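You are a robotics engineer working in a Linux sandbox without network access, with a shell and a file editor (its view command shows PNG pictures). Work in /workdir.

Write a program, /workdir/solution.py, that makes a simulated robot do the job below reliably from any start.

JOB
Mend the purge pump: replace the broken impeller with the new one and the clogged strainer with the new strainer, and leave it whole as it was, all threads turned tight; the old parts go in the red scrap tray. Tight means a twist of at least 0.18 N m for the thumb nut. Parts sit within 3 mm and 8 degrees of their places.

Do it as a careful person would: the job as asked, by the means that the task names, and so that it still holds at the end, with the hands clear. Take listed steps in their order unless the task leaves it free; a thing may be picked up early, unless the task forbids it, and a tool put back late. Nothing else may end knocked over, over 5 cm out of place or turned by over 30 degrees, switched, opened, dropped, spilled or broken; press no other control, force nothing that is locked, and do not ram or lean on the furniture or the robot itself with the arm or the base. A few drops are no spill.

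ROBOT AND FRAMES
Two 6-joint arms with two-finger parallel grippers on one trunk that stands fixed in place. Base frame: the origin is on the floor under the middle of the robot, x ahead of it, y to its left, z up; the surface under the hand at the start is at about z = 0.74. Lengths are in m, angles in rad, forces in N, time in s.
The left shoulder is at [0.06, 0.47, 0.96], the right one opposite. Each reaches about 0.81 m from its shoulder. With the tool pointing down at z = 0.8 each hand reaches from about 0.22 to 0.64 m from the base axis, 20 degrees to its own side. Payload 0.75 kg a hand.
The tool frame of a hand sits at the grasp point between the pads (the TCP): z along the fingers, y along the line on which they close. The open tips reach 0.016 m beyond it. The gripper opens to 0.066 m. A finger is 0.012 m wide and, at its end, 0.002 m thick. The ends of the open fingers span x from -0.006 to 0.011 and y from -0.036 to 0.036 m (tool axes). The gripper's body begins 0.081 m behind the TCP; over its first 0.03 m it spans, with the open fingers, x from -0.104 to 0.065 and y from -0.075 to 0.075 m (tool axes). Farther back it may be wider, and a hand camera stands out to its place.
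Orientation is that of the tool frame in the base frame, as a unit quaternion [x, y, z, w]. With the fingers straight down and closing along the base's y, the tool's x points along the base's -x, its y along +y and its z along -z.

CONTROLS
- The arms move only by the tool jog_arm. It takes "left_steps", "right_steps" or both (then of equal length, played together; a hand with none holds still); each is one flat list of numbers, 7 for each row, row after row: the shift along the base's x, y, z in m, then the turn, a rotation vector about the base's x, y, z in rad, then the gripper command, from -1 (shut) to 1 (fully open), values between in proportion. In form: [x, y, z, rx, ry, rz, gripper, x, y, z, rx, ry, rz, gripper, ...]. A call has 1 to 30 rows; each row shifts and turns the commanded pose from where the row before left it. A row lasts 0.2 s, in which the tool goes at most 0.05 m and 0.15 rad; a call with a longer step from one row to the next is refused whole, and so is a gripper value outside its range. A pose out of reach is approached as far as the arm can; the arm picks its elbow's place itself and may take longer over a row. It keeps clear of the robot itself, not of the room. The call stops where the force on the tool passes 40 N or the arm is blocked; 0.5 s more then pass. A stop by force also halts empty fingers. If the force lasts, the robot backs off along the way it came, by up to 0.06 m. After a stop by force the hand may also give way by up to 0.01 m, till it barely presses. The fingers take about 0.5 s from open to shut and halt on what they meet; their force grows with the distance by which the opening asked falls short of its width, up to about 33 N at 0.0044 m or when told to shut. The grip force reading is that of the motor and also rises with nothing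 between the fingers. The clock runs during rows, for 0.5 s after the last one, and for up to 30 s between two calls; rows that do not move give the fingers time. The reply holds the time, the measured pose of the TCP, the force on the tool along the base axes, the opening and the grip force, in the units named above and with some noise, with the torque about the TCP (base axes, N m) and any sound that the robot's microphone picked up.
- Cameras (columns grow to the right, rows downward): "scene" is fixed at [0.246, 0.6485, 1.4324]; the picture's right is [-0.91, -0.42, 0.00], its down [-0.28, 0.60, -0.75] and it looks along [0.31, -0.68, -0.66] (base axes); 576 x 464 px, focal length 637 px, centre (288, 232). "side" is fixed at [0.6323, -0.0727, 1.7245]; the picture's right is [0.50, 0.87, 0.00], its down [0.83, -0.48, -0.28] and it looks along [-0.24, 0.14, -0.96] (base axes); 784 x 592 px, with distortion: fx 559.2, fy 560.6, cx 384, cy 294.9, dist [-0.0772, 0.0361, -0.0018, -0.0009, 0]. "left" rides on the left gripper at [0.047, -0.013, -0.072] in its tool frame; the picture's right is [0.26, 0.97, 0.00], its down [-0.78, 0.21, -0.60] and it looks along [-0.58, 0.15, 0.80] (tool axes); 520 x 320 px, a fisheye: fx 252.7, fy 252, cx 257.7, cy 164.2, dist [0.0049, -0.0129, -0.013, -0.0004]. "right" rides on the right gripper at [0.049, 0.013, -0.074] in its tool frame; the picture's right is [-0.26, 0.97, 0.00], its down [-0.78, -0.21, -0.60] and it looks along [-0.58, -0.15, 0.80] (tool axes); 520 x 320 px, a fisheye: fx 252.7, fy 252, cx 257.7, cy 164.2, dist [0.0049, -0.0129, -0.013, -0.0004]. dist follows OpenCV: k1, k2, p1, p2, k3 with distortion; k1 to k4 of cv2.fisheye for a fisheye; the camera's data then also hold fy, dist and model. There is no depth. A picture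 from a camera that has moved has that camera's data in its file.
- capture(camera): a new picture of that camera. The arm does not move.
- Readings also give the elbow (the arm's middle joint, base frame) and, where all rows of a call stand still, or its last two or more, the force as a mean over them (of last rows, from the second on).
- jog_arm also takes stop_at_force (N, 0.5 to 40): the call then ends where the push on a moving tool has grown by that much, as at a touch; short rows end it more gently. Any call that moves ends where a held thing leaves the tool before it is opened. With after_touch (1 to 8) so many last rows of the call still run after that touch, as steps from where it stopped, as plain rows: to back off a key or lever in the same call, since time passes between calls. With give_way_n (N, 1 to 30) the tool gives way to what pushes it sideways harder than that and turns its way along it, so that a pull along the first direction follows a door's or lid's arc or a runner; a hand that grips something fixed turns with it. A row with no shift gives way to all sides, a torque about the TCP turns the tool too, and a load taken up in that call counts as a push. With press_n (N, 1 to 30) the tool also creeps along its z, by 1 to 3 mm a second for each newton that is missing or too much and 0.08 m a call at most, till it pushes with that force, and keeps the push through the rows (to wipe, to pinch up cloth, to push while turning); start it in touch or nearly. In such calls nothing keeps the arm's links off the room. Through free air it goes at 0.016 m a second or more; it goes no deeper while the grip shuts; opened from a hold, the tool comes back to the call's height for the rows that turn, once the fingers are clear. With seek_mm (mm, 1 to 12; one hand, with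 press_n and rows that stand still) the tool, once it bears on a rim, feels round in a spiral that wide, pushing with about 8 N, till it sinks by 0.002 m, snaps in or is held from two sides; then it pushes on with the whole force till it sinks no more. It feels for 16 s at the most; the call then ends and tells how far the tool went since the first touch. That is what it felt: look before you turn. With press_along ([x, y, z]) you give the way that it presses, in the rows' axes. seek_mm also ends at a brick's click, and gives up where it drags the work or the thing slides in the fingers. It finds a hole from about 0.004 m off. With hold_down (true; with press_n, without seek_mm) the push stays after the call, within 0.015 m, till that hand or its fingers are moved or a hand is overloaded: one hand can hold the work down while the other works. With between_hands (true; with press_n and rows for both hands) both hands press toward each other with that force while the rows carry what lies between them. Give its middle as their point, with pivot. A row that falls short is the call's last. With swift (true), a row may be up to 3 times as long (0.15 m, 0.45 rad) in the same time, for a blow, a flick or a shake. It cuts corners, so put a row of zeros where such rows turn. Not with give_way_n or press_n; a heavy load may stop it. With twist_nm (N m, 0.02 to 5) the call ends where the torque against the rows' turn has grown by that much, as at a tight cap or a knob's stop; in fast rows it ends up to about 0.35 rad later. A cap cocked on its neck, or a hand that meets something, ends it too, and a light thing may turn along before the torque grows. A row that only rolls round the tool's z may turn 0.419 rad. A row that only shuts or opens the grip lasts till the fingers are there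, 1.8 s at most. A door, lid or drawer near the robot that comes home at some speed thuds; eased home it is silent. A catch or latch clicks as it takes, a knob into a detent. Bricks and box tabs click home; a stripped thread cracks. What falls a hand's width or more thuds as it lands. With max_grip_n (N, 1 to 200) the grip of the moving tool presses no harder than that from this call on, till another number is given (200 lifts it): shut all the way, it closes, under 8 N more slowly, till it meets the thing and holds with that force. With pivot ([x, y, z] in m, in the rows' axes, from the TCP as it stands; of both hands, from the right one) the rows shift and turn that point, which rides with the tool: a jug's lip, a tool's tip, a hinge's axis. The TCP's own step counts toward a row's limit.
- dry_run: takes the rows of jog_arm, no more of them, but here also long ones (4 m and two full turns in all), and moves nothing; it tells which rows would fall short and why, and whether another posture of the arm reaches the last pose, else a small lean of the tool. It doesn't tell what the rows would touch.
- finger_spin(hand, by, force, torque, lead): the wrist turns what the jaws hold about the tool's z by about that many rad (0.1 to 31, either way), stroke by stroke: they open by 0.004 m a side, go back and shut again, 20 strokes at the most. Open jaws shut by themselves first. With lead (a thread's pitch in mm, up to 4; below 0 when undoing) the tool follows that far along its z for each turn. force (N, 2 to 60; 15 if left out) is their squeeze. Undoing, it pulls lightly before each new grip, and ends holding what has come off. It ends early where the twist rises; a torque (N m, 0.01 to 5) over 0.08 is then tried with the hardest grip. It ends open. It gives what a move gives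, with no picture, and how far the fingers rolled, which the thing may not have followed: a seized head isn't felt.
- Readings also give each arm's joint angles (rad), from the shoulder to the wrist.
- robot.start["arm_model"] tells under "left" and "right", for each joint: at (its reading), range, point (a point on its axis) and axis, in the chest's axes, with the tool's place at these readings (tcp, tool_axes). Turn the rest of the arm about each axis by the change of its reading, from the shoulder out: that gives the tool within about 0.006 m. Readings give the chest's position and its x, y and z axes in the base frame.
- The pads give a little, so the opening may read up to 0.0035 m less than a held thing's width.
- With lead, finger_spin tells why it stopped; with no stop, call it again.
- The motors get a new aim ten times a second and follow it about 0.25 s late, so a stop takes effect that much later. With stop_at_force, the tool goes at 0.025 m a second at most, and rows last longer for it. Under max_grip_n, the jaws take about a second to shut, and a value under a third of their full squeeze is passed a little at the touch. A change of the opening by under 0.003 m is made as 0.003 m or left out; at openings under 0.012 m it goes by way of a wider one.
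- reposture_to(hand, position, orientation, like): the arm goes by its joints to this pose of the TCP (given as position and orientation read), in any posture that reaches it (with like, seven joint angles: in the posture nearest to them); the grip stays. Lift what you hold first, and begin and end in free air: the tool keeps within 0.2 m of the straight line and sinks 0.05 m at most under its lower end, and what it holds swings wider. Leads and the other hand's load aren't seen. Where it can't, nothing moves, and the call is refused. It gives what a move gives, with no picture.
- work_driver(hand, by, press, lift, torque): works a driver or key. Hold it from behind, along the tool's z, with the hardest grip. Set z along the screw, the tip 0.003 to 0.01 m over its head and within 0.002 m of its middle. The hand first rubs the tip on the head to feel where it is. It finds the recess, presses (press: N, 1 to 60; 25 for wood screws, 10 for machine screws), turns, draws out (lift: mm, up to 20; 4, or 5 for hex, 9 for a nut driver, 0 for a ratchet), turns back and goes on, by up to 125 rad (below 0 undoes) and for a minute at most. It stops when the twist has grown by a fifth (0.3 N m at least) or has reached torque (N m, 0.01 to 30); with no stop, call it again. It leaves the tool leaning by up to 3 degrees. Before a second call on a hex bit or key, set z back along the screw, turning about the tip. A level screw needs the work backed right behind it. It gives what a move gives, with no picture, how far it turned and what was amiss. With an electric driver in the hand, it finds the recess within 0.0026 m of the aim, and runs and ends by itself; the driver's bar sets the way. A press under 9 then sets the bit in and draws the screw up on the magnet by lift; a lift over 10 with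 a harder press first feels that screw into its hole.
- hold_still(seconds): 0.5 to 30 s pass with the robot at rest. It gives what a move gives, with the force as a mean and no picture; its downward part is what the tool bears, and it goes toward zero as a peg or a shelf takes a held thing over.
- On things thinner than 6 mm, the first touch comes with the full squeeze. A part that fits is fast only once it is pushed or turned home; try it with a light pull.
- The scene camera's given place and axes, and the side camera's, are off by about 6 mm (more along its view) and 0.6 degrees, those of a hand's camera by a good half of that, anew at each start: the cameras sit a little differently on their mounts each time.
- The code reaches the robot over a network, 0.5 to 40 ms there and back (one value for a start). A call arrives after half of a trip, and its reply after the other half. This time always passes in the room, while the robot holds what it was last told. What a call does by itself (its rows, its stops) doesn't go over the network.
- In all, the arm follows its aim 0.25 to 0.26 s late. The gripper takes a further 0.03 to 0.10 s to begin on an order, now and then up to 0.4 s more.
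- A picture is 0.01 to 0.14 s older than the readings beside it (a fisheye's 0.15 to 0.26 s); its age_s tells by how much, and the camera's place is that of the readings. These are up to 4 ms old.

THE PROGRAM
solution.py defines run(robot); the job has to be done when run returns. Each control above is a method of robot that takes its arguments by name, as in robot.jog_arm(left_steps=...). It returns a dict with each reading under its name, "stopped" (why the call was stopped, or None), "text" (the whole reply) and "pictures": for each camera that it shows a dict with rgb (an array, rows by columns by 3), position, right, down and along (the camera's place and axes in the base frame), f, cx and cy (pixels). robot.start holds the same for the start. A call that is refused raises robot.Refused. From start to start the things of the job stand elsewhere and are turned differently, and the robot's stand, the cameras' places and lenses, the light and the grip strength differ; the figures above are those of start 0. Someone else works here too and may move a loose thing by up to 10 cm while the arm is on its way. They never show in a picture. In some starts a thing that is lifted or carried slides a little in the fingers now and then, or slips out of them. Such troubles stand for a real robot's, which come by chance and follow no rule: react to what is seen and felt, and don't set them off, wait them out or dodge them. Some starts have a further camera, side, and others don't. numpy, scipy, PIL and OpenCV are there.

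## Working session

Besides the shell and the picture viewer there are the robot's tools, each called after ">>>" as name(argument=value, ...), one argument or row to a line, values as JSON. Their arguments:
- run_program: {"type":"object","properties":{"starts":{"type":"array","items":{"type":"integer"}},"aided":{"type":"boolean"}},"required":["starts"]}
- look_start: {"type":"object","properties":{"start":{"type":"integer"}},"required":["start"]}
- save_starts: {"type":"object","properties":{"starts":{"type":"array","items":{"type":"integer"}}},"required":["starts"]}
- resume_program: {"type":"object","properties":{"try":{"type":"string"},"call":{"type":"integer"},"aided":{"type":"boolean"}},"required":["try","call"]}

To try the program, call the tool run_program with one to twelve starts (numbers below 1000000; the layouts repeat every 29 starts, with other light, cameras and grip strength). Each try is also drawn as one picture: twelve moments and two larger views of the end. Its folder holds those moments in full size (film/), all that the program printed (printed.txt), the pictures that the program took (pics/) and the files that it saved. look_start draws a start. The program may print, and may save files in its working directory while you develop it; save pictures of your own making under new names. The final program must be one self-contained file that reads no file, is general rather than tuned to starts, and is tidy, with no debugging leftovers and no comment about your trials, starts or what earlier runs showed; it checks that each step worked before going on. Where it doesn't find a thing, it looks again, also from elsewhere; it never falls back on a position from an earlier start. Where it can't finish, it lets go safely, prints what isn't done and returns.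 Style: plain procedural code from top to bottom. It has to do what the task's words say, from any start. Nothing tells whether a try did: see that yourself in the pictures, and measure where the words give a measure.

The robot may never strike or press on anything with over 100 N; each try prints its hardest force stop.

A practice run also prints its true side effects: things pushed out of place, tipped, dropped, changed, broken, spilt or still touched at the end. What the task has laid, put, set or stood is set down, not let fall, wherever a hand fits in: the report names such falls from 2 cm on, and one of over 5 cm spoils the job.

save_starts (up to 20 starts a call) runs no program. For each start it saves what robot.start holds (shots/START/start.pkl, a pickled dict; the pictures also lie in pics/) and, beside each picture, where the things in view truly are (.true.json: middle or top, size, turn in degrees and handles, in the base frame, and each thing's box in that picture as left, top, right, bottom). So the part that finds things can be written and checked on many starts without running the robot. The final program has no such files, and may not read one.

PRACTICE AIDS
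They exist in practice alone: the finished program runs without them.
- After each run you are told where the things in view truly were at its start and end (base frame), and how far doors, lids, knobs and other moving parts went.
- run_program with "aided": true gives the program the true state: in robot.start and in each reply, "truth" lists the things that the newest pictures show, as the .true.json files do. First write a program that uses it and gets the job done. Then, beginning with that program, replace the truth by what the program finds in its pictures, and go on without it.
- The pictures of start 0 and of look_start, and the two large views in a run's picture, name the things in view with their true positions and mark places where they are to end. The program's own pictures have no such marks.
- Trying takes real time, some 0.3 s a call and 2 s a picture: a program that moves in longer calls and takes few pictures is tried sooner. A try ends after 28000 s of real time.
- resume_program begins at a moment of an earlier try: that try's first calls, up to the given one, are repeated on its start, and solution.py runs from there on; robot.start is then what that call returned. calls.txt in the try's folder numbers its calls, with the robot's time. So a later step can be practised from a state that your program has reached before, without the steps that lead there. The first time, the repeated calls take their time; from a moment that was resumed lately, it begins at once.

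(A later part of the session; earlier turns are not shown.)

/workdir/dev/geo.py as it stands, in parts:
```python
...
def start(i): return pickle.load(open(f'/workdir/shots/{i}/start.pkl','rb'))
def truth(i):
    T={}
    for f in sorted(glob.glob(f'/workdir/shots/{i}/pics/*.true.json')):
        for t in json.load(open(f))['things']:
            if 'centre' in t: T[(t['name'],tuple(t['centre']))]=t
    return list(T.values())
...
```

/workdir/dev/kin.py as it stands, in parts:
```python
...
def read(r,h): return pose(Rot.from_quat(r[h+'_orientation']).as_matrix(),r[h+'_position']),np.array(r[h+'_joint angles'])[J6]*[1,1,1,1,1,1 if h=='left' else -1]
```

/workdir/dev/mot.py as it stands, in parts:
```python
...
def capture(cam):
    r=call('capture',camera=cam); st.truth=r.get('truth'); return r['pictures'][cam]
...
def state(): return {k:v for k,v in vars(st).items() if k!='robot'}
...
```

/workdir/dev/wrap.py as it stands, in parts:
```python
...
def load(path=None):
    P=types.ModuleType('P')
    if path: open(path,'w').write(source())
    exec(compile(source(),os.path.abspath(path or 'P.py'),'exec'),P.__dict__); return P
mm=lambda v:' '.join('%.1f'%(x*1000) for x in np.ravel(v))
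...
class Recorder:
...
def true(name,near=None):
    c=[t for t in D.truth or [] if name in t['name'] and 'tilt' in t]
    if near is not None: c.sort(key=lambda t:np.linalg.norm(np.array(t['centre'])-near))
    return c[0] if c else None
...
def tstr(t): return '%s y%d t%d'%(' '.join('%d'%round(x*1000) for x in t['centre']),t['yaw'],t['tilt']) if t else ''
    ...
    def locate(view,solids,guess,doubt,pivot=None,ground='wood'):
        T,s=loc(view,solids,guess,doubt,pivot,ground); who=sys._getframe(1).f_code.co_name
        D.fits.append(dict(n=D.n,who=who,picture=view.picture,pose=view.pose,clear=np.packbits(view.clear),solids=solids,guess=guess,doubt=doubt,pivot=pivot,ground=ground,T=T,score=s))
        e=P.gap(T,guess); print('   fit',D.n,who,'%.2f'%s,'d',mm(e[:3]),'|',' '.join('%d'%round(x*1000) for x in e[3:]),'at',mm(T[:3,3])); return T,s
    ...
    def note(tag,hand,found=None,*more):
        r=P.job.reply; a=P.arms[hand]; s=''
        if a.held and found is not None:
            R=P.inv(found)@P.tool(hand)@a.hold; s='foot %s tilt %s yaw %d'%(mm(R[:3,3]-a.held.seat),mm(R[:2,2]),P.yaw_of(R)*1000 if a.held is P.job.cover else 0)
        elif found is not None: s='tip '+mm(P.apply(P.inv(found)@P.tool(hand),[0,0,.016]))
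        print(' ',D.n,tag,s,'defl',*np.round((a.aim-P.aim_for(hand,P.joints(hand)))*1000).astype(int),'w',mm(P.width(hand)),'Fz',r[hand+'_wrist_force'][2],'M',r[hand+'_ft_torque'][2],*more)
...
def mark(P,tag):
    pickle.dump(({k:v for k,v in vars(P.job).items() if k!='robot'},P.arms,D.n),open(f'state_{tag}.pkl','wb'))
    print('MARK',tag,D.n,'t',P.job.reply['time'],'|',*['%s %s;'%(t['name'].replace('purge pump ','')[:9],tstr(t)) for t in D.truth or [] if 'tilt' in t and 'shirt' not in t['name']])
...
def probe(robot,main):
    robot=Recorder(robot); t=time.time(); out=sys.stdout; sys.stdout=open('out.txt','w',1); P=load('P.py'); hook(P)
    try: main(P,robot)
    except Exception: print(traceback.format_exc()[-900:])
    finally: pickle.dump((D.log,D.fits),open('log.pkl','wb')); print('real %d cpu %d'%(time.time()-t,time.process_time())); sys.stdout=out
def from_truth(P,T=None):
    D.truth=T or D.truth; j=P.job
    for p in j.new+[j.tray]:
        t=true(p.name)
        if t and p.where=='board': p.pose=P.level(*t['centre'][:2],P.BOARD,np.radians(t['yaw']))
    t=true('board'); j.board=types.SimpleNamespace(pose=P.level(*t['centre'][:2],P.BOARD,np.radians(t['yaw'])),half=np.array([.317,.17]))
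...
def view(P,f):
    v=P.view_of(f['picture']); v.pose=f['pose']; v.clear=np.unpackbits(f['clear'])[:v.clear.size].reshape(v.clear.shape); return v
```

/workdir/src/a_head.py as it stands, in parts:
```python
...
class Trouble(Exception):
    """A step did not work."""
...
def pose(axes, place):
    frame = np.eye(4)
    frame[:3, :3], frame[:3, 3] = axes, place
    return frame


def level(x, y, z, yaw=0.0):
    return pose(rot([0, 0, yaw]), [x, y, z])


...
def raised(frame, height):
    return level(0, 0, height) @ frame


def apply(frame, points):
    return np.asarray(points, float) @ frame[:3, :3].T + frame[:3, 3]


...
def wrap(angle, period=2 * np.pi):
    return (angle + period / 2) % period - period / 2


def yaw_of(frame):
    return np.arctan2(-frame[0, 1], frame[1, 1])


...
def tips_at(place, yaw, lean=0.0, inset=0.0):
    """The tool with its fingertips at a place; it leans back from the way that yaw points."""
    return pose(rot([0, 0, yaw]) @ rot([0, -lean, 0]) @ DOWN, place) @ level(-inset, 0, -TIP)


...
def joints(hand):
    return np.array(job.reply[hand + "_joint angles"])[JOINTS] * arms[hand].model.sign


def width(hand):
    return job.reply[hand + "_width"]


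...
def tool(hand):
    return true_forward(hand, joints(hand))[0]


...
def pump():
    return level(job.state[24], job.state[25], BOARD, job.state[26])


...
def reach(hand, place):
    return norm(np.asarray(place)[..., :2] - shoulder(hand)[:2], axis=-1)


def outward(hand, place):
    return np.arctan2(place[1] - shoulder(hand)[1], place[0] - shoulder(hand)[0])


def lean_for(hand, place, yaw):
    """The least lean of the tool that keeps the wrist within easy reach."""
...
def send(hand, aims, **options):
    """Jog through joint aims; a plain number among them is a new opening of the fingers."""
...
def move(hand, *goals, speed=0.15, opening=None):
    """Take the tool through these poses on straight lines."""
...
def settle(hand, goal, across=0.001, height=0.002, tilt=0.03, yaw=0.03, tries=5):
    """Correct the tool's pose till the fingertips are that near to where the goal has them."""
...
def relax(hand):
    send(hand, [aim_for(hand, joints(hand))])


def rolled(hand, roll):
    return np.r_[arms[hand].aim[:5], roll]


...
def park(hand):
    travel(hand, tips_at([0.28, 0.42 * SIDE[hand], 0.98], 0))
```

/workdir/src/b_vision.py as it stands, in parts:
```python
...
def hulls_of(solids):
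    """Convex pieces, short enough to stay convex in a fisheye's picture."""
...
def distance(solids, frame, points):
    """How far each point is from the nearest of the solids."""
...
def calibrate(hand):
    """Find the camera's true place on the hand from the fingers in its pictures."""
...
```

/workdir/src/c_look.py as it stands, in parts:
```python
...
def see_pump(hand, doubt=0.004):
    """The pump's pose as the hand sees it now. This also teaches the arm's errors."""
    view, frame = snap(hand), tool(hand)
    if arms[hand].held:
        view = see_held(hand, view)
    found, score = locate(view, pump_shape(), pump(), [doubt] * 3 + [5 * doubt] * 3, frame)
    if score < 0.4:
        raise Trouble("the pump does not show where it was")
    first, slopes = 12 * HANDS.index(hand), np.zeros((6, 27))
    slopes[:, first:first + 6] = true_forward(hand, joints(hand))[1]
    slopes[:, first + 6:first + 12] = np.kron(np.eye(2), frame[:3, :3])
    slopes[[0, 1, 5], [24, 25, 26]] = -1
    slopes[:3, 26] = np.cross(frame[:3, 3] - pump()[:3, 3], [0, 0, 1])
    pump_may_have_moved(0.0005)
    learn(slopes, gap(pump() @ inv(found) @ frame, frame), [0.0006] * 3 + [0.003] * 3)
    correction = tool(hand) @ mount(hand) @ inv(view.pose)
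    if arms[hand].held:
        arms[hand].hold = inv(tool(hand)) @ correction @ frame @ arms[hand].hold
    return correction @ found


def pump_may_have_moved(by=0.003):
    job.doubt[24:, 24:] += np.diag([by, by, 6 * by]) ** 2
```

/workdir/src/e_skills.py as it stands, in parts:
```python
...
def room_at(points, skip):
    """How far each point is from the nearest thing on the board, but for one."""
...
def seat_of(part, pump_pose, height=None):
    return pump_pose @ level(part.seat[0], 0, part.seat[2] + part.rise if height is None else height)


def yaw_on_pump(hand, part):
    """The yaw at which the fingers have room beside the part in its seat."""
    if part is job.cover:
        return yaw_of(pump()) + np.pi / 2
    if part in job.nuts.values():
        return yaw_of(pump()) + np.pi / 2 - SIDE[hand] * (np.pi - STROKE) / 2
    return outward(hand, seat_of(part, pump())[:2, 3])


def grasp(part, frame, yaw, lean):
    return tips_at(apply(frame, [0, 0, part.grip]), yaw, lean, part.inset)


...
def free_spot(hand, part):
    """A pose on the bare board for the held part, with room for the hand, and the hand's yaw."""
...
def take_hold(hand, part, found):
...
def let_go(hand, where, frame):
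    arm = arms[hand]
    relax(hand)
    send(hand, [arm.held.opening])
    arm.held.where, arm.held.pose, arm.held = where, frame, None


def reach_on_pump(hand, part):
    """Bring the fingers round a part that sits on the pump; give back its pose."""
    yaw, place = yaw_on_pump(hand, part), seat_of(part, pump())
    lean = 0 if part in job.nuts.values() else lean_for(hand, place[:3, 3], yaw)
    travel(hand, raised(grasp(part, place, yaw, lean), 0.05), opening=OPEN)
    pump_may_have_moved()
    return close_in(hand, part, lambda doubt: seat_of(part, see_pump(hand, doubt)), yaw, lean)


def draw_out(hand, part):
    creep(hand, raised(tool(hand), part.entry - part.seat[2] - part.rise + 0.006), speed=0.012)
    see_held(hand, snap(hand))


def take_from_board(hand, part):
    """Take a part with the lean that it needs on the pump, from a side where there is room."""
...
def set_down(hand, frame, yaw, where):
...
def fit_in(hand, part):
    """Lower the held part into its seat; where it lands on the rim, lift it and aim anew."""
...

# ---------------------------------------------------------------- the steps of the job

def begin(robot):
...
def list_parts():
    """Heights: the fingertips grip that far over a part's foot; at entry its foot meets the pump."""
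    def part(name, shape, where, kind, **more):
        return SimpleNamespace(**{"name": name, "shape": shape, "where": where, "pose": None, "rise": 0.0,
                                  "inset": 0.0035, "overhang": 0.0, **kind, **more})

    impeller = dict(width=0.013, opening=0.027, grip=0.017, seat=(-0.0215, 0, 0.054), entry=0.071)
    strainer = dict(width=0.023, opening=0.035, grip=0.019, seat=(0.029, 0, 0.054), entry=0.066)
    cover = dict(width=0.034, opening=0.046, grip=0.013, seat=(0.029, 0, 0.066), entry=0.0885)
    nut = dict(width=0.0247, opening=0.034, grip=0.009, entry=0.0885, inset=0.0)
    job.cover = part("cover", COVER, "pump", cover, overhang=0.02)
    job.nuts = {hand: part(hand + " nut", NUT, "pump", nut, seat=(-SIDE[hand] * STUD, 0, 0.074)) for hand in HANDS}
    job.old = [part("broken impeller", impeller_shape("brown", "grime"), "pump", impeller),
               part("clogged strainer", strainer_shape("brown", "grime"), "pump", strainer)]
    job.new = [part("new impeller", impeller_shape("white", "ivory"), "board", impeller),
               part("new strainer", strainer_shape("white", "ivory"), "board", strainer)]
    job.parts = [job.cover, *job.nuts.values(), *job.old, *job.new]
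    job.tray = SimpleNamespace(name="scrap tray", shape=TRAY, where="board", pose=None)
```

```bash
cd /workdir/src; python - <<'E'
s=open('e_skills.py').read()
a=s.index('# ---------------------------------------------------------------- the steps of the job')
steps=s[a:]; s=s[:a]
s=s.replace('part in job.nuts.values()','part.kind == "nut"')
s+='''# ---------------------------------------------------------------- the nuts

def see_nut(hand, doubt=0.003):
    """Measure how high the hand's nut stands on its stud; give back the pump's pose."""
    nut = job.nuts[hand]
    pump_may_have_moved()
    found = see_pump(hand, doubt)
    frame, score = locate(job.view, NUT, seat_of(nut, found), [1e-4, 1e-4, 0.002, 0.002, 0.002, 1e-6], ground="any")
    note('nut', hand, found, 'rise %.1f seen %.1f' % (nut.rise * 1000, 1000 * ((inv(found) @ frame)[2, 3] - nut.seat[2])))
    return found, (inv(found) @ frame)[2, 3] - nut.seat[2]


def stroke_ends(hand):
    """The two rolls between which the fingers stay clear of the domes."""
    middle = joints(hand)[5] + wrap(yaw_of(pump()) + np.pi / 2 - SIDE[hand] * np.pi / 2 - yaw_of(tool(hand)))
    middle = np.clip(middle, -2.95 + STROKE / 2, 2.95 - STROKE / 2)
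    return middle - STROKE / 2, middle + STROKE / 2


def centre_on_nut(hand):
    nut = job.nuts[hand]
    send(hand, [rolled(hand, stroke_ends(hand)[hand == "left"])] * 2)
    found, rise = see_nut(hand)
    settle(hand, grasp(nut, seat_of(nut, found), yaw_of(tool(hand)), 0), height=0.0015, tries=4)
    return rise


def unscrew(hand):
    nut = job.nuts[hand]
    reach_on_pump(hand, nut)
    for stroke in range(1, 24):
        low, high = stroke_ends(hand)
        send(hand, [rolled(hand, low), 0.0, rolled(hand, high)])
        send(hand, [nut.opening])
        nut.rise = min(THREAD, nut.rise + PITCH * STROKE / (2 * np.pi))
        if stroke % 4 == 3:
            centre_on_nut(hand)
    take_hold(hand, nut, seat_of(nut, pump()))
    draw_out(hand, nut)


# ---------------------------------------------------------------- shifting the pump

def handy_pose():
    """The nearest pose of the pump in which each hand reaches its nut upright."""
    steps = np.arange(-0.1, 0.101, 0.005)
    shifts = np.array([(x, y, 0) for x in steps for y in steps])
    others = [thing for thing in job.parts + [job.tray] if thing.where == "board"]
    others = np.vstack([apply(thing.pose, np.vstack(hulls_of(thing.shape[:1]))[::2]) for thing in others])
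    best = np.inf
    for turn in np.arange(-0.4, 0.41, 0.05):
        frame = pump() @ level(0, 0, 0, turn)
        cost = norm(shifts, axis=1) + 0.1 * abs(turn)
        for hand in HANDS:
            cost += 10 * np.maximum(reach(hand, apply(frame, job.nuts[hand].seat) + shifts) - 0.552, 0)
        cost += 3 * np.maximum(0.025 - distance(PUMP_BASE[:1], frame, others - shifts[:, None]).min(1), 0)
        foot = apply(frame, np.vstack(hulls_of(PUMP_BASE[:1]))) + shifts[:, None]
        cost += np.maximum(np.abs(apply(inv(job.board.pose), foot)[..., :2]) - job.board.half, 0).max((1, 2))
        if cost.min() < best:
            best, goal = cost.min(), level(*shifts[cost.argmin()]) @ frame
    return goal


def shift_pump(goal):
    """Slide the shut pump by a dome, bearing some of its weight so that the board stays put."""
    hand = min(HANDS, key=lambda hand: reach(hand, apply(pump(), job.domes[hand].seat))
               + reach(hand, apply(goal, job.domes[hand].seat)))
    dome = job.domes[hand]
    place = seat_of(dome, goal)[:3, 3]
    reach_on_pump(hand, dome, lean_for(hand, place, outward(hand, place)) + 0.15)
    send(hand, [0.0])
    if abs(width(hand) - dome.width) > 0.003:
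        raise Trouble("the fingers did not close on the pump's dome")
    hold, extra = inv(pump()) @ tool(hand), np.zeros(6)
    for _ in range(5):
        end = goal @ hold
        move(hand, raised(tool(hand), LIFT), raised(pose(rot(extra[3:]) @ end[:3, :3], end[:3, 3] + extra[:3]), LIFT), speed=0.03)
        miss = gap(end, tool(hand)) * [1, 1, 0, 0, 0, 1]
        note('drag', hand, None, np.round(gap(end, tool(hand)) * 1000))
        if norm(miss[:2]) < 0.006 and abs(miss[5]) < 0.06:
            break
        extra += 0.8 * miss
    now = tool(hand) @ inv(hold)
    job.state[24:] += gap(level(*(apply(now, dome.seat) - rot([0, 0, yaw_of(now)]) @ dome.seat), yaw_of(now)), pump())[[0, 1, 5]]
    send(hand, [dome.opening])
    move(hand, raised(tool(hand), 0.04), speed=0.06)
    pump_may_have_moved(0.01)
    see_pump(hand, 0.007)


'''
s=s.replace('def reach_on_pump(hand, part):','def reach_on_pump(hand, part, lean=0.0):').replace('''    lean = 0 if part.kind == "nut" else lean_for(hand, place[:3, 3], yaw)
''','''    if part.kind != "nut":
        lean = max(lean, lean_for(hand, place[:3, 3], yaw))
''')
open('e_skills.py','w').write(s)
for k in('impeller','strainer','cover','nut'): steps=steps.replace(f'{k} = dict(width',f'{k} = dict(kind="{k}", width')
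steps=steps.replace('    job.tray = ','''    job.domes = {"left": part("small dome", COVER, "pump", cover, width=0.026, opening=0.038, seat=(-0.022, 0, 0.066)),
                 "right": part("large dome", COVER, "pump", cover)}
    job.tray = ''')
open('f_steps.py','w').write(steps)
s=open('c_look.py').read()
s=s.replace("    return correction @ found","    view.pose, job.view = correction @ view.pose, view\n    return correction @ found")
open('c_look.py','w').write(s)
E
cat > /workdir/solution.py <<'E'
import sys; sys.path.insert(0,'/workdir/dev')
from wrap import *
def run(robot): probe(robot,main)
def screw(P,h,limit):
    nut=P.job.nuts[h]; a=P.arms[h]; P.take_from_board(h,nut); P.fit_in(h,nut); mark(P,'on'+h)
    low,high=P.stroke_ends(h); P.send(h,[P.rolled(h,high),P.rolled(h,low)]); P.note('first',h,P.pump()); P.let_go(h,'pump',None); seen=.006; rr=np.inf
    tn=lambda:tstr(true('nut',P.tool(h)[:3,3]))
    for n in range(1,36):
        if n%3==1:
            seen=P.centre_on_nut(h); print('    true',tn()); nut.rise=np.clip(.5*(nut.rise+seen),0,.006)
        low,high=P.stroke_ends(h); P.send(h,[P.rolled(h,high),0.]); 
        if nut.rise>.0012:
            P.send(h,[P.rolled(h,low)],twist_nm=.2); P.note('stroke',h,P.pump())
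        else:
            for r in np.linspace(high,low,13)[1:]:
                P.send(h,[P.rolled(h,r)]); d=P.joints(h)[5]-r
                if d>.012 or P.job.reply[h+'_ft_torque'][2]>.15: break
            else: r=None
            if r is not None:
                P.note('met',h,P.pump(),P.joints(h)[5])
                for i in range(24):
                    r-=.04; P.send(h,[P.rolled(h,r)]); P.job.robot.capture(camera=h) if i%2 else 0; P.note('tight',h,None,P.joints(h)[5],*((tn()[-14:],tstr(true('body'))) if i%2 else ()))
                    if P.job.reply[h+'_ft_torque'][2]>limit or r<low-.25: break
                if P.job.reply[h+'_ft_torque'][2]>min(limit,.35): break
        P.send(h,[nut.opening]); nut.rise=max(0,nut.rise-.000286)
    P.relax(h); P.send(h,[nut.opening]); P.centre_on_nut(h); P.park(h)
def main(P,robot):
    P.begin(robot); j=P.job; from_truth(P,robot.start['truth']); b=true('body'); j.state[24:]=*b['centre'][:2],np.radians(b['yaw']); start=int(os.getcwd().split('start')[-1])
    P.LIFT=.004 if start%2 else .009
    for h in P.HANDS: P.park(h)
    for h in P.HANDS:
        P.move(h,P.tips_at([.38,j.state[25]+P.SIDE[h]*.17,.904],0)); P.calibrate(h)
        P.move(h,P.pump()@P.tips_at([-.04*P.SIDE[h],-.03,.155],np.pi/2),opening=P.OPEN); P.see_pump(h,.009); P.park(h)
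    home=P.pump(); goal=P.handy_pose(); print('goal',mm(P.gap(goal,home))); mark(P,'ready')
    if np.linalg.norm(P.gap(goal,home))>.012: P.shift_pump(goal); [P.park(h) for h in P.HANDS]; mark(P,'shifted')
    for h in P.HANDS:
        P.unscrew(h); P.set_down(h,*P.free_spot(h,j.nuts[h]),'board')
        if h=='left': P.park(h)
        mark(P,'off'+h)
    P.take_hold(h,j.cover,P.reach_on_pump(h,j.cover)); P.draw_out(h,j.cover); P.set_down(h,*P.free_spot(h,j.cover),'board'); P.park(h); robot.capture(camera='scene'); mark(P,'open')
    P.take_from_board(h,j.cover); P.fit_in(h,j.cover); P.let_go(h,'pump',None); P.park(h); robot.capture(camera='scene'); mark(P,'shut')
    screw(P,'right',.4); robot.capture(camera='scene'); mark(P,'tight')
    screw(P,'left',1.5); robot.capture(camera='scene'); mark(P,'end')
E
cd /workdir; cat > /tmp/a.py <<'E'
import sys; sys.path.insert(0,'/workdir/dev')
from wrap import *
import geo
P=load()
for i in range(29):
    P.begin(types.SimpleNamespace(start=geo.start(i))); j=P.job; from_truth(P,geo.truth(i)); b=true('body'); j.state[24:]=*b['centre'][:2],np.radians(b['yaw'])
    t=time.time(); g=P.handy_pose(); e=P.gap(g,P.pump())[[0,1,5]]; j.state[24:]+=e; out=[]
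    for h,p in(('left',j.nuts['left']),('right',j.nuts['right']),('right',j.cover)):
        F=P.seat_of(p,P.pump()); y=P.yaw_on_pump(h,p); l=P.lean_for(h,F[:3,3],y)*(p is j.cover); P.arms[h].held=p; P.arms[h].hold=P.inv(P.grasp(p,F,y,l))@F; p.where='hand'
        try: S,y=P.free_spot(h,p)
        except P.Trouble as x: print(x); continue
        out.append('%.2f %.2f y%.1f room %d'%(*S[:2,3],y,1000*P.room_at(P.apply(S,np.vstack(P.hulls_of(p.shape[:1]))*[1,1,0]),p).min())); p.where='board'; p.pose=S
    print(i,np.round(e*1000).astype(int),'lean %.2f'%l,*out,'%.1f'%(time.time()-t),sep=' | ')
E
python /tmp/a.py
```

```text
0 | [0 0 0] | lean 0.06 | 0.36 0.23 y-0.5 room 52 | 0.45 -0.26 y0.5 room 83 | 0.32 -0.25 y0.0 room 46 | 2.2
1 | [-45 -60   0] | lean 0.08 | 0.51 0.33 y-0.5 room 50 | 0.36 -0.17 y-0.2 room 64 | 0.30 -0.17 y0.0 room 21 | 1.9
2 | [0 5 0] | lean 0.00 | 0.42 0.18 y-0.5 room 61 | 0.47 -0.31 y0.5 room 121 | 0.38 -0.30 y-0.5 room 40 | 2.3
3 | [0 0 0] | lean 0.10 | 0.45 0.28 y-0.5 room 52 | 0.38 -0.19 y0.3 room 52 | 0.30 -0.19 y0.0 room 33 | 2.1
4 | [0 0 0] | lean 0.04 | 0.42 0.22 y-0.5 room 64 | 0.38 -0.21 y0.3 room 52 | 0.31 -0.22 y-0.2 room 25 | 2.0
5 | [-25 -40   0] | lean 0.48 | 0.46 0.29 y-0.5 room 60 | 0.38 -0.16 y0.5 room 52 | 0.30 -0.17 y0.0 room 30 | 1.9
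6 | [-35  45   0] | lean 0.08 | 0.41 0.18 y-0.0 room 51 | 0.39 -0.20 y0.0 room 53 | 0.31 -0.24 y0.0 room 41 | 2.3
7 | [-35 -15   0] | lean 0.40 | 0.49 0.33 y-0.5 room 63 | 0.38 -0.17 y0.3 room 52 | 0.29 -0.09 y0.0 room 27 | 2.0
8 | [-25  25   0] | lean 0.32 | 0.50 0.28 y-0.5 room 62 | 0.42 -0.22 y0.5 room 62 | 0.35 -0.22 y0.0 room 31 | 1.7
9 | [-15  25   0] | lean 0.12 | 0.51 0.23 y-0.5 room 62 | 0.43 -0.24 y0.5 room 52 | 0.36 -0.26 y0.0 room 31 | 1.9
10 | [0 0 0] | lean 0.18 | 0.42 0.22 y-0.5 room 61 | 0.38 -0.19 y0.0 room 52 | 0.31 -0.12 y0.0 room 31 | 2.1
11 | [0 0 0] | lean 0.14 | 0.47 0.23 y-0.5 room 65 | 0.38 -0.20 y0.3 room 50 | 0.30 -0.14 y0.0 room 33 | 2.4
12 | [-45 -45   0] | lean 0.06 | 0.42 0.22 y-0.5 room 75 | 0.28 -0.14 y0.8 room 96 | 0.32 -0.10 y0.8 room 17 | 2.4
13 | [-35  15   0] | lean 0.18 | 0.44 0.25 y-0.5 room 82 | 0.38 -0.20 y0.0 room 52 | 0.31 -0.11 y0.0 room 39 | 2.3
14 | [0 0 0] | lean 0.22 | 0.48 0.33 y-0.5 room 140 | 0.39 -0.17 y0.3 room 49 | 0.37 -0.11 y1.6 room 19 | 2.1
15 | [-10  -5   0] | lean 0.20 | 0.43 0.23 y-0.5 room 71 | 0.43 -0.23 y0.5 room 52 | 0.36 -0.25 y0.0 room 31 | 2.0
16 | [0 0 0] | lean 0.52 | 0.45 0.27 y-0.5 room 80 | 0.38 -0.19 y0.3 room 52 | 0.31 -0.21 y0.0 room 31 | 2.4
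17 | [-25  25   0] | lean 0.10 | 0.33 0.16 y0.2 room 52 | 0.38 -0.20 y0.0 room 52 | 0.31 -0.13 y0.0 room 32 | 2.5
18 | [-45  50 150] | lean 0.00 | 0.42 0.22 y-0.5 room 80 | 0.43 -0.23 y0.5 room 52 | 0.36 -0.25 y0.0 room 31 | 1.9
19 | [0 0 0] | lean 0.00 | 0.34 0.13 y-0.5 room 59 | 0.47 -0.31 y0.5 room 154 | 0.38 -0.34 y0.5 room 53 | 3.0
20 | [-45 -50   0] | lean 0.28 | 0.52 0.21 y-0.5 room 50 | 0.43 -0.22 y0.5 room 102 | 0.49 -0.22 y0.0 room 20 | 1.3
21 | [-55 -25   0] | lean 0.30 | 0.46 0.29 y-0.5 room 89 | 0.38 -0.17 y0.0 room 85 | 0.33 -0.19 y0.0 room 11 | 1.6
22 | [ -5 -15   0] | lean 0.30 | 0.47 0.28 y-0.5 room 66 | 0.38 -0.18 y0.0 room 52 | 0.31 -0.10 y0.0 room 38 | 2.2
23 | [-60 -55   0] | lean 0.12 | 0.45 0.27 y-0.5 room 74 | 0.42 -0.21 y0.3 room 62 | 0.35 -0.22 y0.0 room 24 | 1.7
24 | [0 0 0] | lean 0.08 | 0.49 0.28 y-0.5 room 66 | 0.37 -0.18 y0.0 room 52 | 0.30 -0.20 y0.0 room 31 | 2.3
25 | [-5 -5  0] | lean 0.08 | 0.48 0.23 y-0.8 room 60 | 0.38 -0.22 y0.3 room 52 | 0.30 -0.17 y0.0 room 33 | 2.4
26 | [-35 -10   0] | lean 0.08 | 0.44 0.24 y-0.5 room 94 | 0.32 -0.19 y0.5 room 98 | 0.33 -0.10 y0.5 room 19 | 2.3
27 | [-60  70   0] | lean 0.00 | 0.48 0.18 y-0.5 room 59 | 0.38 -0.24 y0.3 room 52 | 0.31 -0.28 y0.0 room 31 | 2.4
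28 | [-55 -50   0] | lean 0.16 | 0.49 0.28 y-0.5 room 49 | 0.38 -0.21 y0.3 room 52 | 0.33 -0.12 y0.3 room 35 | 2.2
```

>>> run_program(
  starts=[3,10,1,6,27,20],
  aided=true,
)

```text
start 3: the program ran to its end; ended at 366 s after 232 calls; force stops 0; side effects: none; picture: runs/014_start3/film.png
truly, at the start (base frame, m): purge pump body middle [0.388, 0.005, 0.793], turned -72.0 degrees; new impeller middle [0.521, 0.227, 0.762], turned -70.0 degrees; new strainer middle [0.373, 0.224, 0.763], turned 51.0 degrees; pump cover middle [0.388, 0.005, 0.826], turned -72.0 degrees; thumb nut middle [0.368, 0.068, 0.832], turned -72.0 degrees; thumb nut middle [0.407, -0.058, 0.832], turned -72.0 degrees; red scrap tray top [0.5, -0.205, 0.753], turned -90.0 degrees; purge pump parts board middle [0.43, 0.03, 0.744], turned -90.0 degrees; red scrap tray middle [0.5, -0.205, 0.761], turned -90.0 degrees; folded teal t-shirt middle [0.373, -0.408, 0.771], turned -89.0 degrees
truly, at the end (base frame, m): purge pump body middle [0.384, 0.006, 0.793], turned -71.0 degrees; new impeller middle [0.521, 0.227, 0.762], turned -70.0 degrees; new strainer middle [0.374, 0.223, 0.763], turned 51.0 degrees; pump cover middle [0.299, -0.17, 0.76], turned -89.0 degrees; thumb nut middle [0.453, 0.277, 0.758], turned 114.0 degrees; thumb nut middle [0.38, -0.194, 0.758], turned 74.0 degrees; broken impeller middle [0.377, 0.027, 0.816], turned -71.0 degrees; clogged strainer middle [0.394, -0.021, 0.817], turned -70.0 degrees; red scrap tray top [0.501, -0.206, 0.753], turned -90.0 degrees; red scrap tray middle [0.501, -0.206, 0.761], turned -90.0 degrees; folded teal t-shirt middle [0.373, -0.408, 0.771], turned -89.0 degrees; folded teal t-shirt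 middle [0.367, -0.402, 0.75], turned -91.0 degrees; purge pump parts board middle [0.431, 0.029, 0.744], turned -90.0 degrees; red long-sleeved top middle [0.5, 0.448, 0.768], its own corners (two of the hem, then the upper outer ends) [[0.513, 0.364, 0.744], [0.469, 0.373, 0.741], [0.427, 0.452, 0.755], [0.498, 0.508, 0.755]], the middle of its top edge [0.419, 0.469, 0.753], 15% lying open; yellow t-shirt middle [0.594, -0.395, 0.769], its own corners (two of the hem, then the upper outer ends) [[0.642, -0.415, 0.742], [0.576, -0.409, 0.741], [0.508, -0.415, 0.741], [0.659, -0.357, 0.741]], the middle of its top edge [0.539, -0.38, 0.762], 20% lying open

start 10: the program ran to its end; ended at 409 s after 269 calls; force stops 0; side effects: pp nut1 is still touched; picture: runs/014_start10/film.png
truly, at the start (base frame, m): purge pump body middle [0.42, 0.0, 0.793], turned -83.0 degrees; new impeller middle [0.512, 0.153, 0.762], turned -34.0 degrees; new strainer middle [0.369, 0.147, 0.763], turned 112.0 degrees; pump cover middle [0.42, 0.0, 0.826], turned -83.0 degrees; thumb nut middle [0.412, 0.066, 0.832], turned -83.0 degrees; thumb nut middle [0.428, -0.065, 0.832], turned -83.0 degrees; red scrap tray top [0.5, -0.205, 0.753], turned -90.0 degrees; red scrap tray middle [0.5, -0.205, 0.761], turned -90.0 degrees; purge pump parts board middle [0.43, 0.03, 0.744], turned -90.0 degrees; folded teal t-shirt middle [0.373, -0.408, 0.771], turned -89.0 degrees; folded teal t-shirt middle [0.367, -0.403, 0.75], turned -91.0 degrees; yellow t-shirt middle [0.593, -0.395, 0.769], its own corners (two of the hem, then the upper outer ends) [[0.642, -0.415, 0.742], [0.576, -0.41, 0.741], [0.508, -0.415, 0.741], [0.659, -0.357, 0.741]], the middle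 of its top edge [0.539, -0.38, 0.762], 20% lying open; red long-sleeved top middle [0.5, 0.448, 0.768], its own corners (two of the hem, then the upper outer ends) [[0.513, 0.364, 0.744], [0.469, 0.373, 0.741], [0.427, 0.452, 0.755], [0.498, 0.508, 0.755]], the middle of its top edge [0.419, 0.469, 0.753], 15% lying open
truly, at the end (base frame, m): purge pump body middle [0.424, 0.002, 0.793], turned -83.0 degrees; new impeller middle [0.515, 0.154, 0.762], turned -34.0 degrees; new strainer middle [0.372, 0.148, 0.763], turned 112.0 degrees; pump cover middle [0.424, 0.002, 0.826], turned -82.0 degrees; thumb nut middle [0.446, 0.271, 0.758], turned 103.0 degrees; thumb nut middle [0.433, -0.064, 0.838], turned 27.0 degrees; red scrap tray top [0.504, -0.204, 0.753], turned -90.0 degrees; purge pump parts board middle [0.433, 0.031, 0.744], turned -90.0 degrees; red scrap tray middle [0.504, -0.204, 0.761], turned -90.0 degrees; red long-sleeved top middle [0.5, 0.448, 0.768], its own corners (two of the hem, then the upper outer ends) [[0.513, 0.364, 0.744], [0.469, 0.373, 0.741], [0.427, 0.452, 0.755], [0.498, 0.508, 0.755]], the middle of its top edge [0.419, 0.469, 0.753], 15% lying open; folded teal t-shirt middle [0.373, -0.408, 0.771], turned -89.0 degrees; folded teal t-shirt middle [0.367, -0.403, 0.75], turned -91.0 degrees; yellow t-shirt middle [0.593, -0.395, 0.769], its own corners (two of the hem, then the upper outer ends) [[0.642, -0.415, 0.742], [0.576, -0.41, 0.741], [0.508, -0.415, 0.741], [0.659, -0.357, 0.741]], the middle of its top edge [0.539, -0.38, 0.762], 20% lying open; purge pump leaflet middle [0.833, 0.057, 0.873], turned -96.0 degrees

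start 1: the program ran to its end; ended at 479 s after 319 calls; force stops 0; side effects: none; picture: runs/014_start1/film.png
truly, at the start (base frame, m): purge pump body middle [0.417, 0.065, 0.793], turned -51.0 degrees; new impeller middle [0.467, 0.254, 0.762], turned -109.0 degrees; new strainer middle [0.413, 0.226, 0.763], turned -175.0 degrees; pump cover middle [0.417, 0.065, 0.826], turned -51.0 degrees; thumb nut middle [0.375, 0.116, 0.832], turned -51.0 degrees; thumb nut middle [0.458, 0.013, 0.832], turned -51.0 degrees; red scrap tray top [0.5, -0.155, 0.753], turned -90.0 degrees; purge pump parts board middle [0.43, 0.08, 0.744], turned -90.0 degrees; red scrap tray middle [0.5, -0.155, 0.761], turned -90.0 degrees; folded teal t-shirt middle [0.373, -0.358, 0.771], turned -89.0 degrees; folded teal t-shirt middle [0.367, -0.353, 0.75], turned -91.0 degrees
truly, at the end (base frame, m): purge pump body middle [0.368, 0.004, 0.793], turned -52.0 degrees; new impeller middle [0.423, 0.198, 0.762], turned -109.0 degrees; new strainer middle [0.37, 0.17, 0.763], turned -175.0 degrees; pump cover middle [0.369, 0.003, 0.826], turned -52.0 degrees; thumb nut middle [0.514, 0.325, 0.758], turned 121.0 degrees; thumb nut middle [0.409, -0.048, 0.838], turned 18.0 degrees; red scrap tray top [0.459, -0.211, 0.753], turned -90.0 degrees; purge pump parts board middle [0.387, 0.024, 0.744], turned -90.0 degrees; red scrap tray middle [0.459, -0.211, 0.761], turned -90.0 degrees; red long-sleeved top middle [0.5, 0.498, 0.768], its own corners (two of the hem, then the upper outer ends) [[0.513, 0.414, 0.744], [0.469, 0.423, 0.741], [0.427, 0.502, 0.755], [0.498, 0.558, 0.755]], the middle of its top edge [0.419, 0.519, 0.753], 15% lying open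; yellow t-shirt middle [0.593, -0.346, 0.768], its own corners (two of the hem, then the upper outer ends) [[0.642, -0.365, 0.742], [0.576, -0.36, 0.741], [0.508, -0.366, 0.741], [0.659, -0.307, 0.741]], the middle of its top edge [0.538, -0.33, 0.763], 20% lying open; folded teal t-shirt middle [0.361, -0.389, 0.771], turned -90.0 degrees; folded teal t-shirt middle [0.355, -0.383, 0.75], turned -93.0 degrees

start 6: the program ran to its end; ended at 449 s after 288 calls; force stops 0; side effects: pp nut1 is still touched; picture: runs/014_start6/film.png
truly, at the start (base frame, m): purge pump body middle [0.447, -0.056, 0.793], turned -99.0 degrees; new impeller middle [0.492, 0.152, 0.762], turned -133.0 degrees; new strainer middle [0.33, 0.142, 0.763], turned 34.0 degrees; pump cover middle [0.447, -0.056, 0.826], turned -99.0 degrees; thumb nut middle [0.457, 0.009, 0.832], turned -99.0 degrees; thumb nut middle [0.437, -0.121, 0.832], turned -99.0 degrees; red scrap tray top [0.5, -0.305, 0.753], turned -90.0 degrees; red scrap tray middle [0.5, -0.305, 0.761], turned -90.0 degrees; purge pump parts board middle [0.43, -0.07, 0.744], turned -90.0 degrees; red long-sleeved top middle [0.5, 0.348, 0.768], its own corners (two of the hem, then the upper outer ends) [[0.513, 0.264, 0.744], [0.469, 0.273, 0.741], [0.427, 0.352, 0.755], [0.498, 0.408, 0.755]], the middle of its top edge [0.419, 0.369, 0.753], 15% lying open; folded teal t-shirt middle [0.373, -0.508, 0.771], turned -89.0 degrees; folded teal t-shirt middle [0.366, -0.503, 0.75], turned -91.0 degrees; yellow t-shirt middle [0.593, -0.495, 0.769], its own corners (two of the hem, then the upper outer ends) [[0.642, -0.515, 0.742], [0.576, -0.51, 0.741], [0.508, -0.515, 0.741], [0.659,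 -0.457, 0.741]], the middle of its top edge [0.539, -0.48, 0.762], 20% lying open
truly, at the end (base frame, m): purge pump body middle [0.421, -0.006, 0.793], turned -100.0 degrees; new impeller middle [0.469, 0.205, 0.762], turned -132.0 degrees; new strainer middle [0.307, 0.193, 0.763], turned 35.0 degrees; pump cover middle [0.42, -0.006, 0.826], turned -100.0 degrees; thumb nut middle [0.418, 0.183, 0.758], turned 79.0 degrees; thumb nut middle [0.409, -0.071, 0.838], turned 66.0 degrees; red scrap tray top [0.483, -0.252, 0.753], turned -89.0 degrees; purge pump parts board middle [0.41, -0.018, 0.744], turned -89.0 degrees; red scrap tray middle [0.483, -0.252, 0.761], turned -89.0 degrees; red long-sleeved top middle [0.493, 0.361, 0.768], its own corners (two of the hem, then the upper outer ends) [[0.492, 0.302, 0.743], [0.451, 0.301, 0.741], [0.418, 0.373, 0.754], [0.5, 0.414, 0.751]], the middle of its top edge [0.413, 0.392, 0.752], 15% lying open; purge pump leaflet middle [0.829, -0.186, 0.873], turned -95.0 degrees; folded teal t-shirt middle [0.366, -0.503, 0.75], turned -91.0 degrees; folded teal t-shirt middle [0.373, -0.508, 0.771], turned -89.0 degrees

start 27: the program ran to its end; ended at 866 s after 685 calls; force stops 0; side effects: none; picture: runs/014_start27/film.png
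truly, at the start (base frame, m): purge pump body middle [0.451, -0.107, 0.793], turned -90.0 degrees; new impeller middle [0.553, 0.118, 0.762], turned -127.0 degrees; new strainer middle [0.391, 0.154, 0.763], turned 29.0 degrees; pump cover middle [0.451, -0.107, 0.826], turned -90.0 degrees; thumb nut middle [0.451, -0.041, 0.832], turned -90.0 degrees; thumb nut middle [0.451, -0.173, 0.832], turned -90.0 degrees; red scrap tray top [0.5, -0.305, 0.753], turned -90.0 degrees; purge pump parts board middle [0.43, -0.07, 0.744], turned -90.0 degrees; red scrap tray middle [0.5, -0.305, 0.761], turned -90.0 degrees; red long-sleeved top middle [0.5, 0.348, 0.768], its own corners (two of the hem, then the upper outer ends) [[0.513, 0.264, 0.744], [0.469, 0.273, 0.741], [0.427, 0.352, 0.755], [0.498, 0.408, 0.755]], the middle of its top edge [0.419, 0.369, 0.753], 15% lying open; folded teal t-shirt middle [0.373, -0.508, 0.771], turned -89.0 degrees; folded teal t-shirt middle [0.366, -0.503, 0.75], turned -91.0 degrees
truly, at the end (base frame, m): purge pump body middle [0.396, -0.016, 0.793], turned -87.0 degrees; new impeller middle [0.514, 0.197, 0.762], turned -127.0 degrees; new strainer middle [0.353, 0.235, 0.763], turned 29.0 degrees; pump cover middle [0.395, -0.016, 0.826], turned -87.0 degrees; thumb nut middle [0.393, 0.05, 0.832], turned 52.0 degrees; thumb nut middle [0.399, -0.082, 0.832], turned 34.0 degrees; red scrap tray top [0.458, -0.225, 0.753], turned -90.0 degrees; folded teal t-shirt middle [0.373, -0.508, 0.771], turned -89.0 degrees; folded teal t-shirt middle [0.366, -0.503, 0.75], turned -91.0 degrees; red long-sleeved top middle [0.488, 0.38, 0.768], its own corners (two of the hem, then the upper outer ends) [[0.479, 0.329, 0.743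], [0.438, 0.329, 0.742], [0.414, 0.401, 0.754], [0.503, 0.428, 0.747]], the middle of its top edge [0.411, 0.42, 0.751], 16% lying open; red scrap tray middle [0.458, -0.225, 0.761], turned -90.0 degrees; yellow t-shirt middle [0.593, -0.495, 0.769], its own corners (two of the hem, then the upper outer ends) [[0.642, -0.515, 0.742], [0.576, -0.51, 0.741], [0.508, -0.515, 0.741], [0.659, -0.457, 0.741]], the middle of its top edge [0.539, -0.48, 0.762], 20% lying open

start 20: the program ran to its end; ended at 501 s after 337 calls; force stops 1, the hardest at 40 N; side effects: pump board tipped; pp body on the floor; pp impeller on the floor; pp impeller old on the floor; pp strainer on the floor; pp strainer old on the floor; picture: runs/014_start20/film.png
truly, at the start (base frame, m): purge pump body middle [0.461, 0.065, 0.793], turned -89.0 degrees; new impeller middle [0.518, 0.291, 0.762], turned 34.0 degrees; new strainer middle [0.441, 0.212, 0.763], turned -7.0 degrees; pump cover middle [0.461, 0.065, 0.826], turned -89.0 degrees; thumb nut middle [0.459, 0.131, 0.832], turned -89.0 degrees; thumb nut middle [0.462, -0.001, 0.832], turned -89.0 degrees; red scrap tray top [0.6, -0.205, 0.753], turned -90.0 degrees; purge pump parts board middle [0.53, 0.03, 0.744], turned -90.0 degrees; red scrap tray middle [0.6, -0.205, 0.761], turned -90.0 degrees; folded teal t-shirt middle [0.473, -0.408, 0.771], turned -89.0 degrees; folded teal t-shirt middle [0.467, -0.403, 0.75], turned -91.0 degrees; red long-sleeved top middle [0.6, 0.448, 0.768], its own corners (two of the hem, then the upper outer ends) [[0.613, 0.364, 0.744], [0.569, 0.373, 0.741], [0.527, 0.452, 0.755], [0.598, 0.508, 0.755]], the middle of its top edge [0.519, 0.469, 0.753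], 15% lying open
truly, at the end (base frame, m):
```

```bash
cd /workdir; for d in runs/014*; do echo == $d; grep "goal\|drag\|MARK\|Trouble\|Error\|real\|  !" $d/out.txt | sed 's/;.*//' | cut -c1-150; done
```

```text
== runs/014_start1
goal -50.0 -60.0 0.0 0.0 0.0 0.0
MARK ready 18 t 29.7 | body 417 65 793 y-51 t0
  28 drag  defl 53 -1 -12 20 -2 -7 w 26.2 Fz -3.3 M 0.05 [-24. -22.   0. -22.   6. -54.]
  29 drag  defl 52 -3 -9 14 0 -23 w 26.2 Fz -2.1 M 0.22 [ -5.  -1.   0. -15.   3. -27.]
MARK shifted 35 t 57.9 | body 371 7 793 y-50 t0
MARK offleft 123 t 204.5 | body 371 9 793 y-49 t0
MARK offright 213 t 348.8 | body 370 5 793 y-51 t0
MARK open 241 t 386.9 | body 370 5 793 y-51 t0
MARK shut 277 t 430.7 | body 370 5 793 y-51 t0
MARK onright 318 t 476.4 | body 370 5 793 y-51 t0
  ! 319 stopped in row 6 (right hand): the held thing left the tool
    raise Trouble(f"the {hand} arm stopped: {job.reply['stopped']}")
P.Trouble: the right arm stopped: stopped in row 6 (right hand): the held thing left the tool
real 1076 cpu 17
== runs/014_start10
goal 0.0 0.0 0.0 0.0 0.0 0.0
MARK ready 18 t 29.0 | body 420 0 793 y-83 t0
MARK offleft 108 t 176.3 | body 422 0 793 y-83 t0
MARK offright 200 t 321.2 | body 422 -1 793 y-83 t0
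MARK open 222 t 351.8 | body 422 -1 793 y-83 t0
MARK shut 248 t 384.7 | body 422 -1 793 y-83 t0
MARK onright 268 t 406.9 | body 422 -1 793 y-83 t0
  ! 269 stopped in row 7 (right hand): the held thing left the tool
    raise Trouble(f"the {hand} arm stopped: {job.reply['stopped']}")
P.Trouble: the right arm stopped: stopped in row 7 (right hand): the held thing left the tool
real 925 cpu 15
== runs/014_start20
goal -40.0 -50.0 0.0 0.0 0.0 0.0
MARK ready 18 t 28.8 | body 461 65 793 y-89 t0
  26 drag  defl 50 -9 -11 11 -3 -13 w 25.8 Fz -4.6 M 0.18 [-19. -24.  -0. -22.  -9. -59.]
  27 drag  defl 54 -12 -5 12 -3 -29 w 25.8 Fz -4.8 M 0.26 [ -8.  -4.  -0. -18.  -9. -31.]
  28 drag  defl 32 -12 -6 9 -5 -16 w 26.0 Fz -12.2 M 0.06 [  8.   7.   0. -21. -11.  27.]
  29 drag  defl 17 -11 -4 4 -7 -6 w 25.8 Fz -3.1 M 0.11 [  9.   7.  -1. -19. -12.  28.]
  30 drag  defl 2 -10 -7 3 -10 -2 w 26.0 Fz -1.0 M 0.01 [ 10.   6.  -1. -22. -15.  25.]
MARK shifted 36 t 60.9 | body 412 8 793 y-88 t0
MARK offleft 118 t 203.6 | body 414 7 793 y-88 t0
MARK offright 208 t 344.9 | body 414 8 793 y-88 t0
MARK open 236 t 382.4 | body 414 10 793 y-88 t0
  ! 328 None ['right hand out of reach, approached as far as the arm can: row 1 (row 1: joint 2 at its end (1 is at the shoulder)
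  ! 332 None ["right hand out of reach, approached as far as the arm can: row 9 (row 9: the arm would meet the robot's body
  ! 333 None ['right hand out of reach, approached as far as the arm can: row 10 (row 10: joint 2 at its end (1 is at the shoulder)
  ! 334 None ["right hand out of reach, approached as far as the arm can: row 9 (row 9: the arm would meet the robot's body
  ! 335 None ['heard: thud, thud, thud, thud']
  ! 336 None ['right hand out of reach, approached as far as the arm can: row 5 (row 5: the arm is stretched
  ! 337 stopped in row 1 (right hand): the force on the tool passed its limit at 40 N (the readings are from after the stop)
    raise Trouble(f"the {hand} arm stopped: {job.reply['stopped']}")
P.Trouble: the right arm stopped: stopped in row 1 (right hand): the force on the tool passed its limit at 40 N (the readings are from after the stop)
real 1310 cpu 20
== runs/014_start27
goal -45.0 75.0 0.0 0.0 0.0 0.0
MARK ready 18 t 28.8 | body 451 -107 793 y-90 t0
  28 drag  defl 55 -8 1 18 -8 -3 w 34.2 Fz -2.1 M 0.04 [-23.  24.   0.  23.   3.  46.]
  29 drag  defl 54 -9 2 18 -3 26 w 34.2 Fz -5.7 M -0.2 [-6.  2.  0. 16.  5. 36.]
  30 drag  defl 63 -9 6 21 -7 47 w 34.2 Fz -3.9 M -0.38 [-6.  3. -1. 16.  5. 35.]
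  31 drag  defl 71 -8 4 19 -8 43 w 34.2 Fz 0.1 M -0.42 [-4.  4. -1. 16.  3. 12.]
MARK shifted 37 t 63.5 | body 406 -28 793 y-93 t0
MARK offleft 124 t 208.4 | body 403 -22 793 y-89 t0
MARK offright 215 t 355.2 | body 404 -22 793 y-89 t0
MARK open 246 t 397.1 | body 404 -22 793 y-89 t0
MARK shut 281 t 440.8 | body 404 -22 793 y-89 t0
MARK onright 304 t 467.2 | body 404 -22 793 y-89 t0
MARK tight 494 t 665.0 | body 402 -25 793 y-91 t0
MARK onleft 517 t 692.5 | body 402 -25 793 y-91 t0
MARK end 685 t 865.7 | body 396 -16 793 y-87 t0
real 2702 cpu 27
== runs/014_start3
goal 0.0 0.0 0.0 0.0 0.0 0.0
MARK ready 18 t 29.6 | body 388 5 793 y-72 t0
MARK offleft 113 t 182.1 | body 385 8 793 y-70 t0
MARK offright 197 t 320.5 | body 384 6 793 y-71 t0
MARK open 220 t 351.9 | body 384 6 793 y-71 t0
  ! 232 stopped in row 4 (right hand): the held thing left the tool
    raise Trouble(f"the {hand} arm stopped: {job.reply['stopped']}")
P.Trouble: the right arm stopped: stopped in row 4 (right hand): the held thing left the tool
real 875 cpu 13
== runs/014_start6
goal -30.0 45.0 0.0 0.0 0.0 0.0
MARK ready 18 t 29.5 | body 447 -56 793 y-99 t0
  26 drag  defl 44 -14 -6 12 -7 -1 w 34.3 Fz -1.8 M 0.02 [-17.  20.   1.  28.  -8.  39.]
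  27 drag  defl 58 -16 1 16 -9 20 w 34.3 Fz -0.7 M -0.13 [-12.   8.  -0.  26.  -6.  41.]
  28 drag  defl 44 -13 -5 18 -4 40 w 34.3 Fz -4.9 M -0.27 [ 3. -3. -0. 22. -5. 13.]
MARK shifted 34 t 58.9 | body 412 -9 793 y-100 t0
MARK offleft 132 t 216.0 | body 416 -13 793 y-101 t0
MARK offright 212 t 351.1 | body 416 -13 793 y-101 t0
MARK open 234 t 382.1 | body 416 -13 793 y-101 t0
MARK shut 264 t 419.5 | body 416 -13 793 y-101 t0
MARK onright 287 t 446.0 | body 416 -13 793 y-101 t0
  ! 288 stopped in row 6 (right hand): the held thing left the tool
    raise Trouble(f"the {hand} arm stopped: {job.reply['stopped']}")
P.Trouble: the right arm stopped: stopped in row 6 (right hand): the held thing left the tool
real 1199 cpu 17
```

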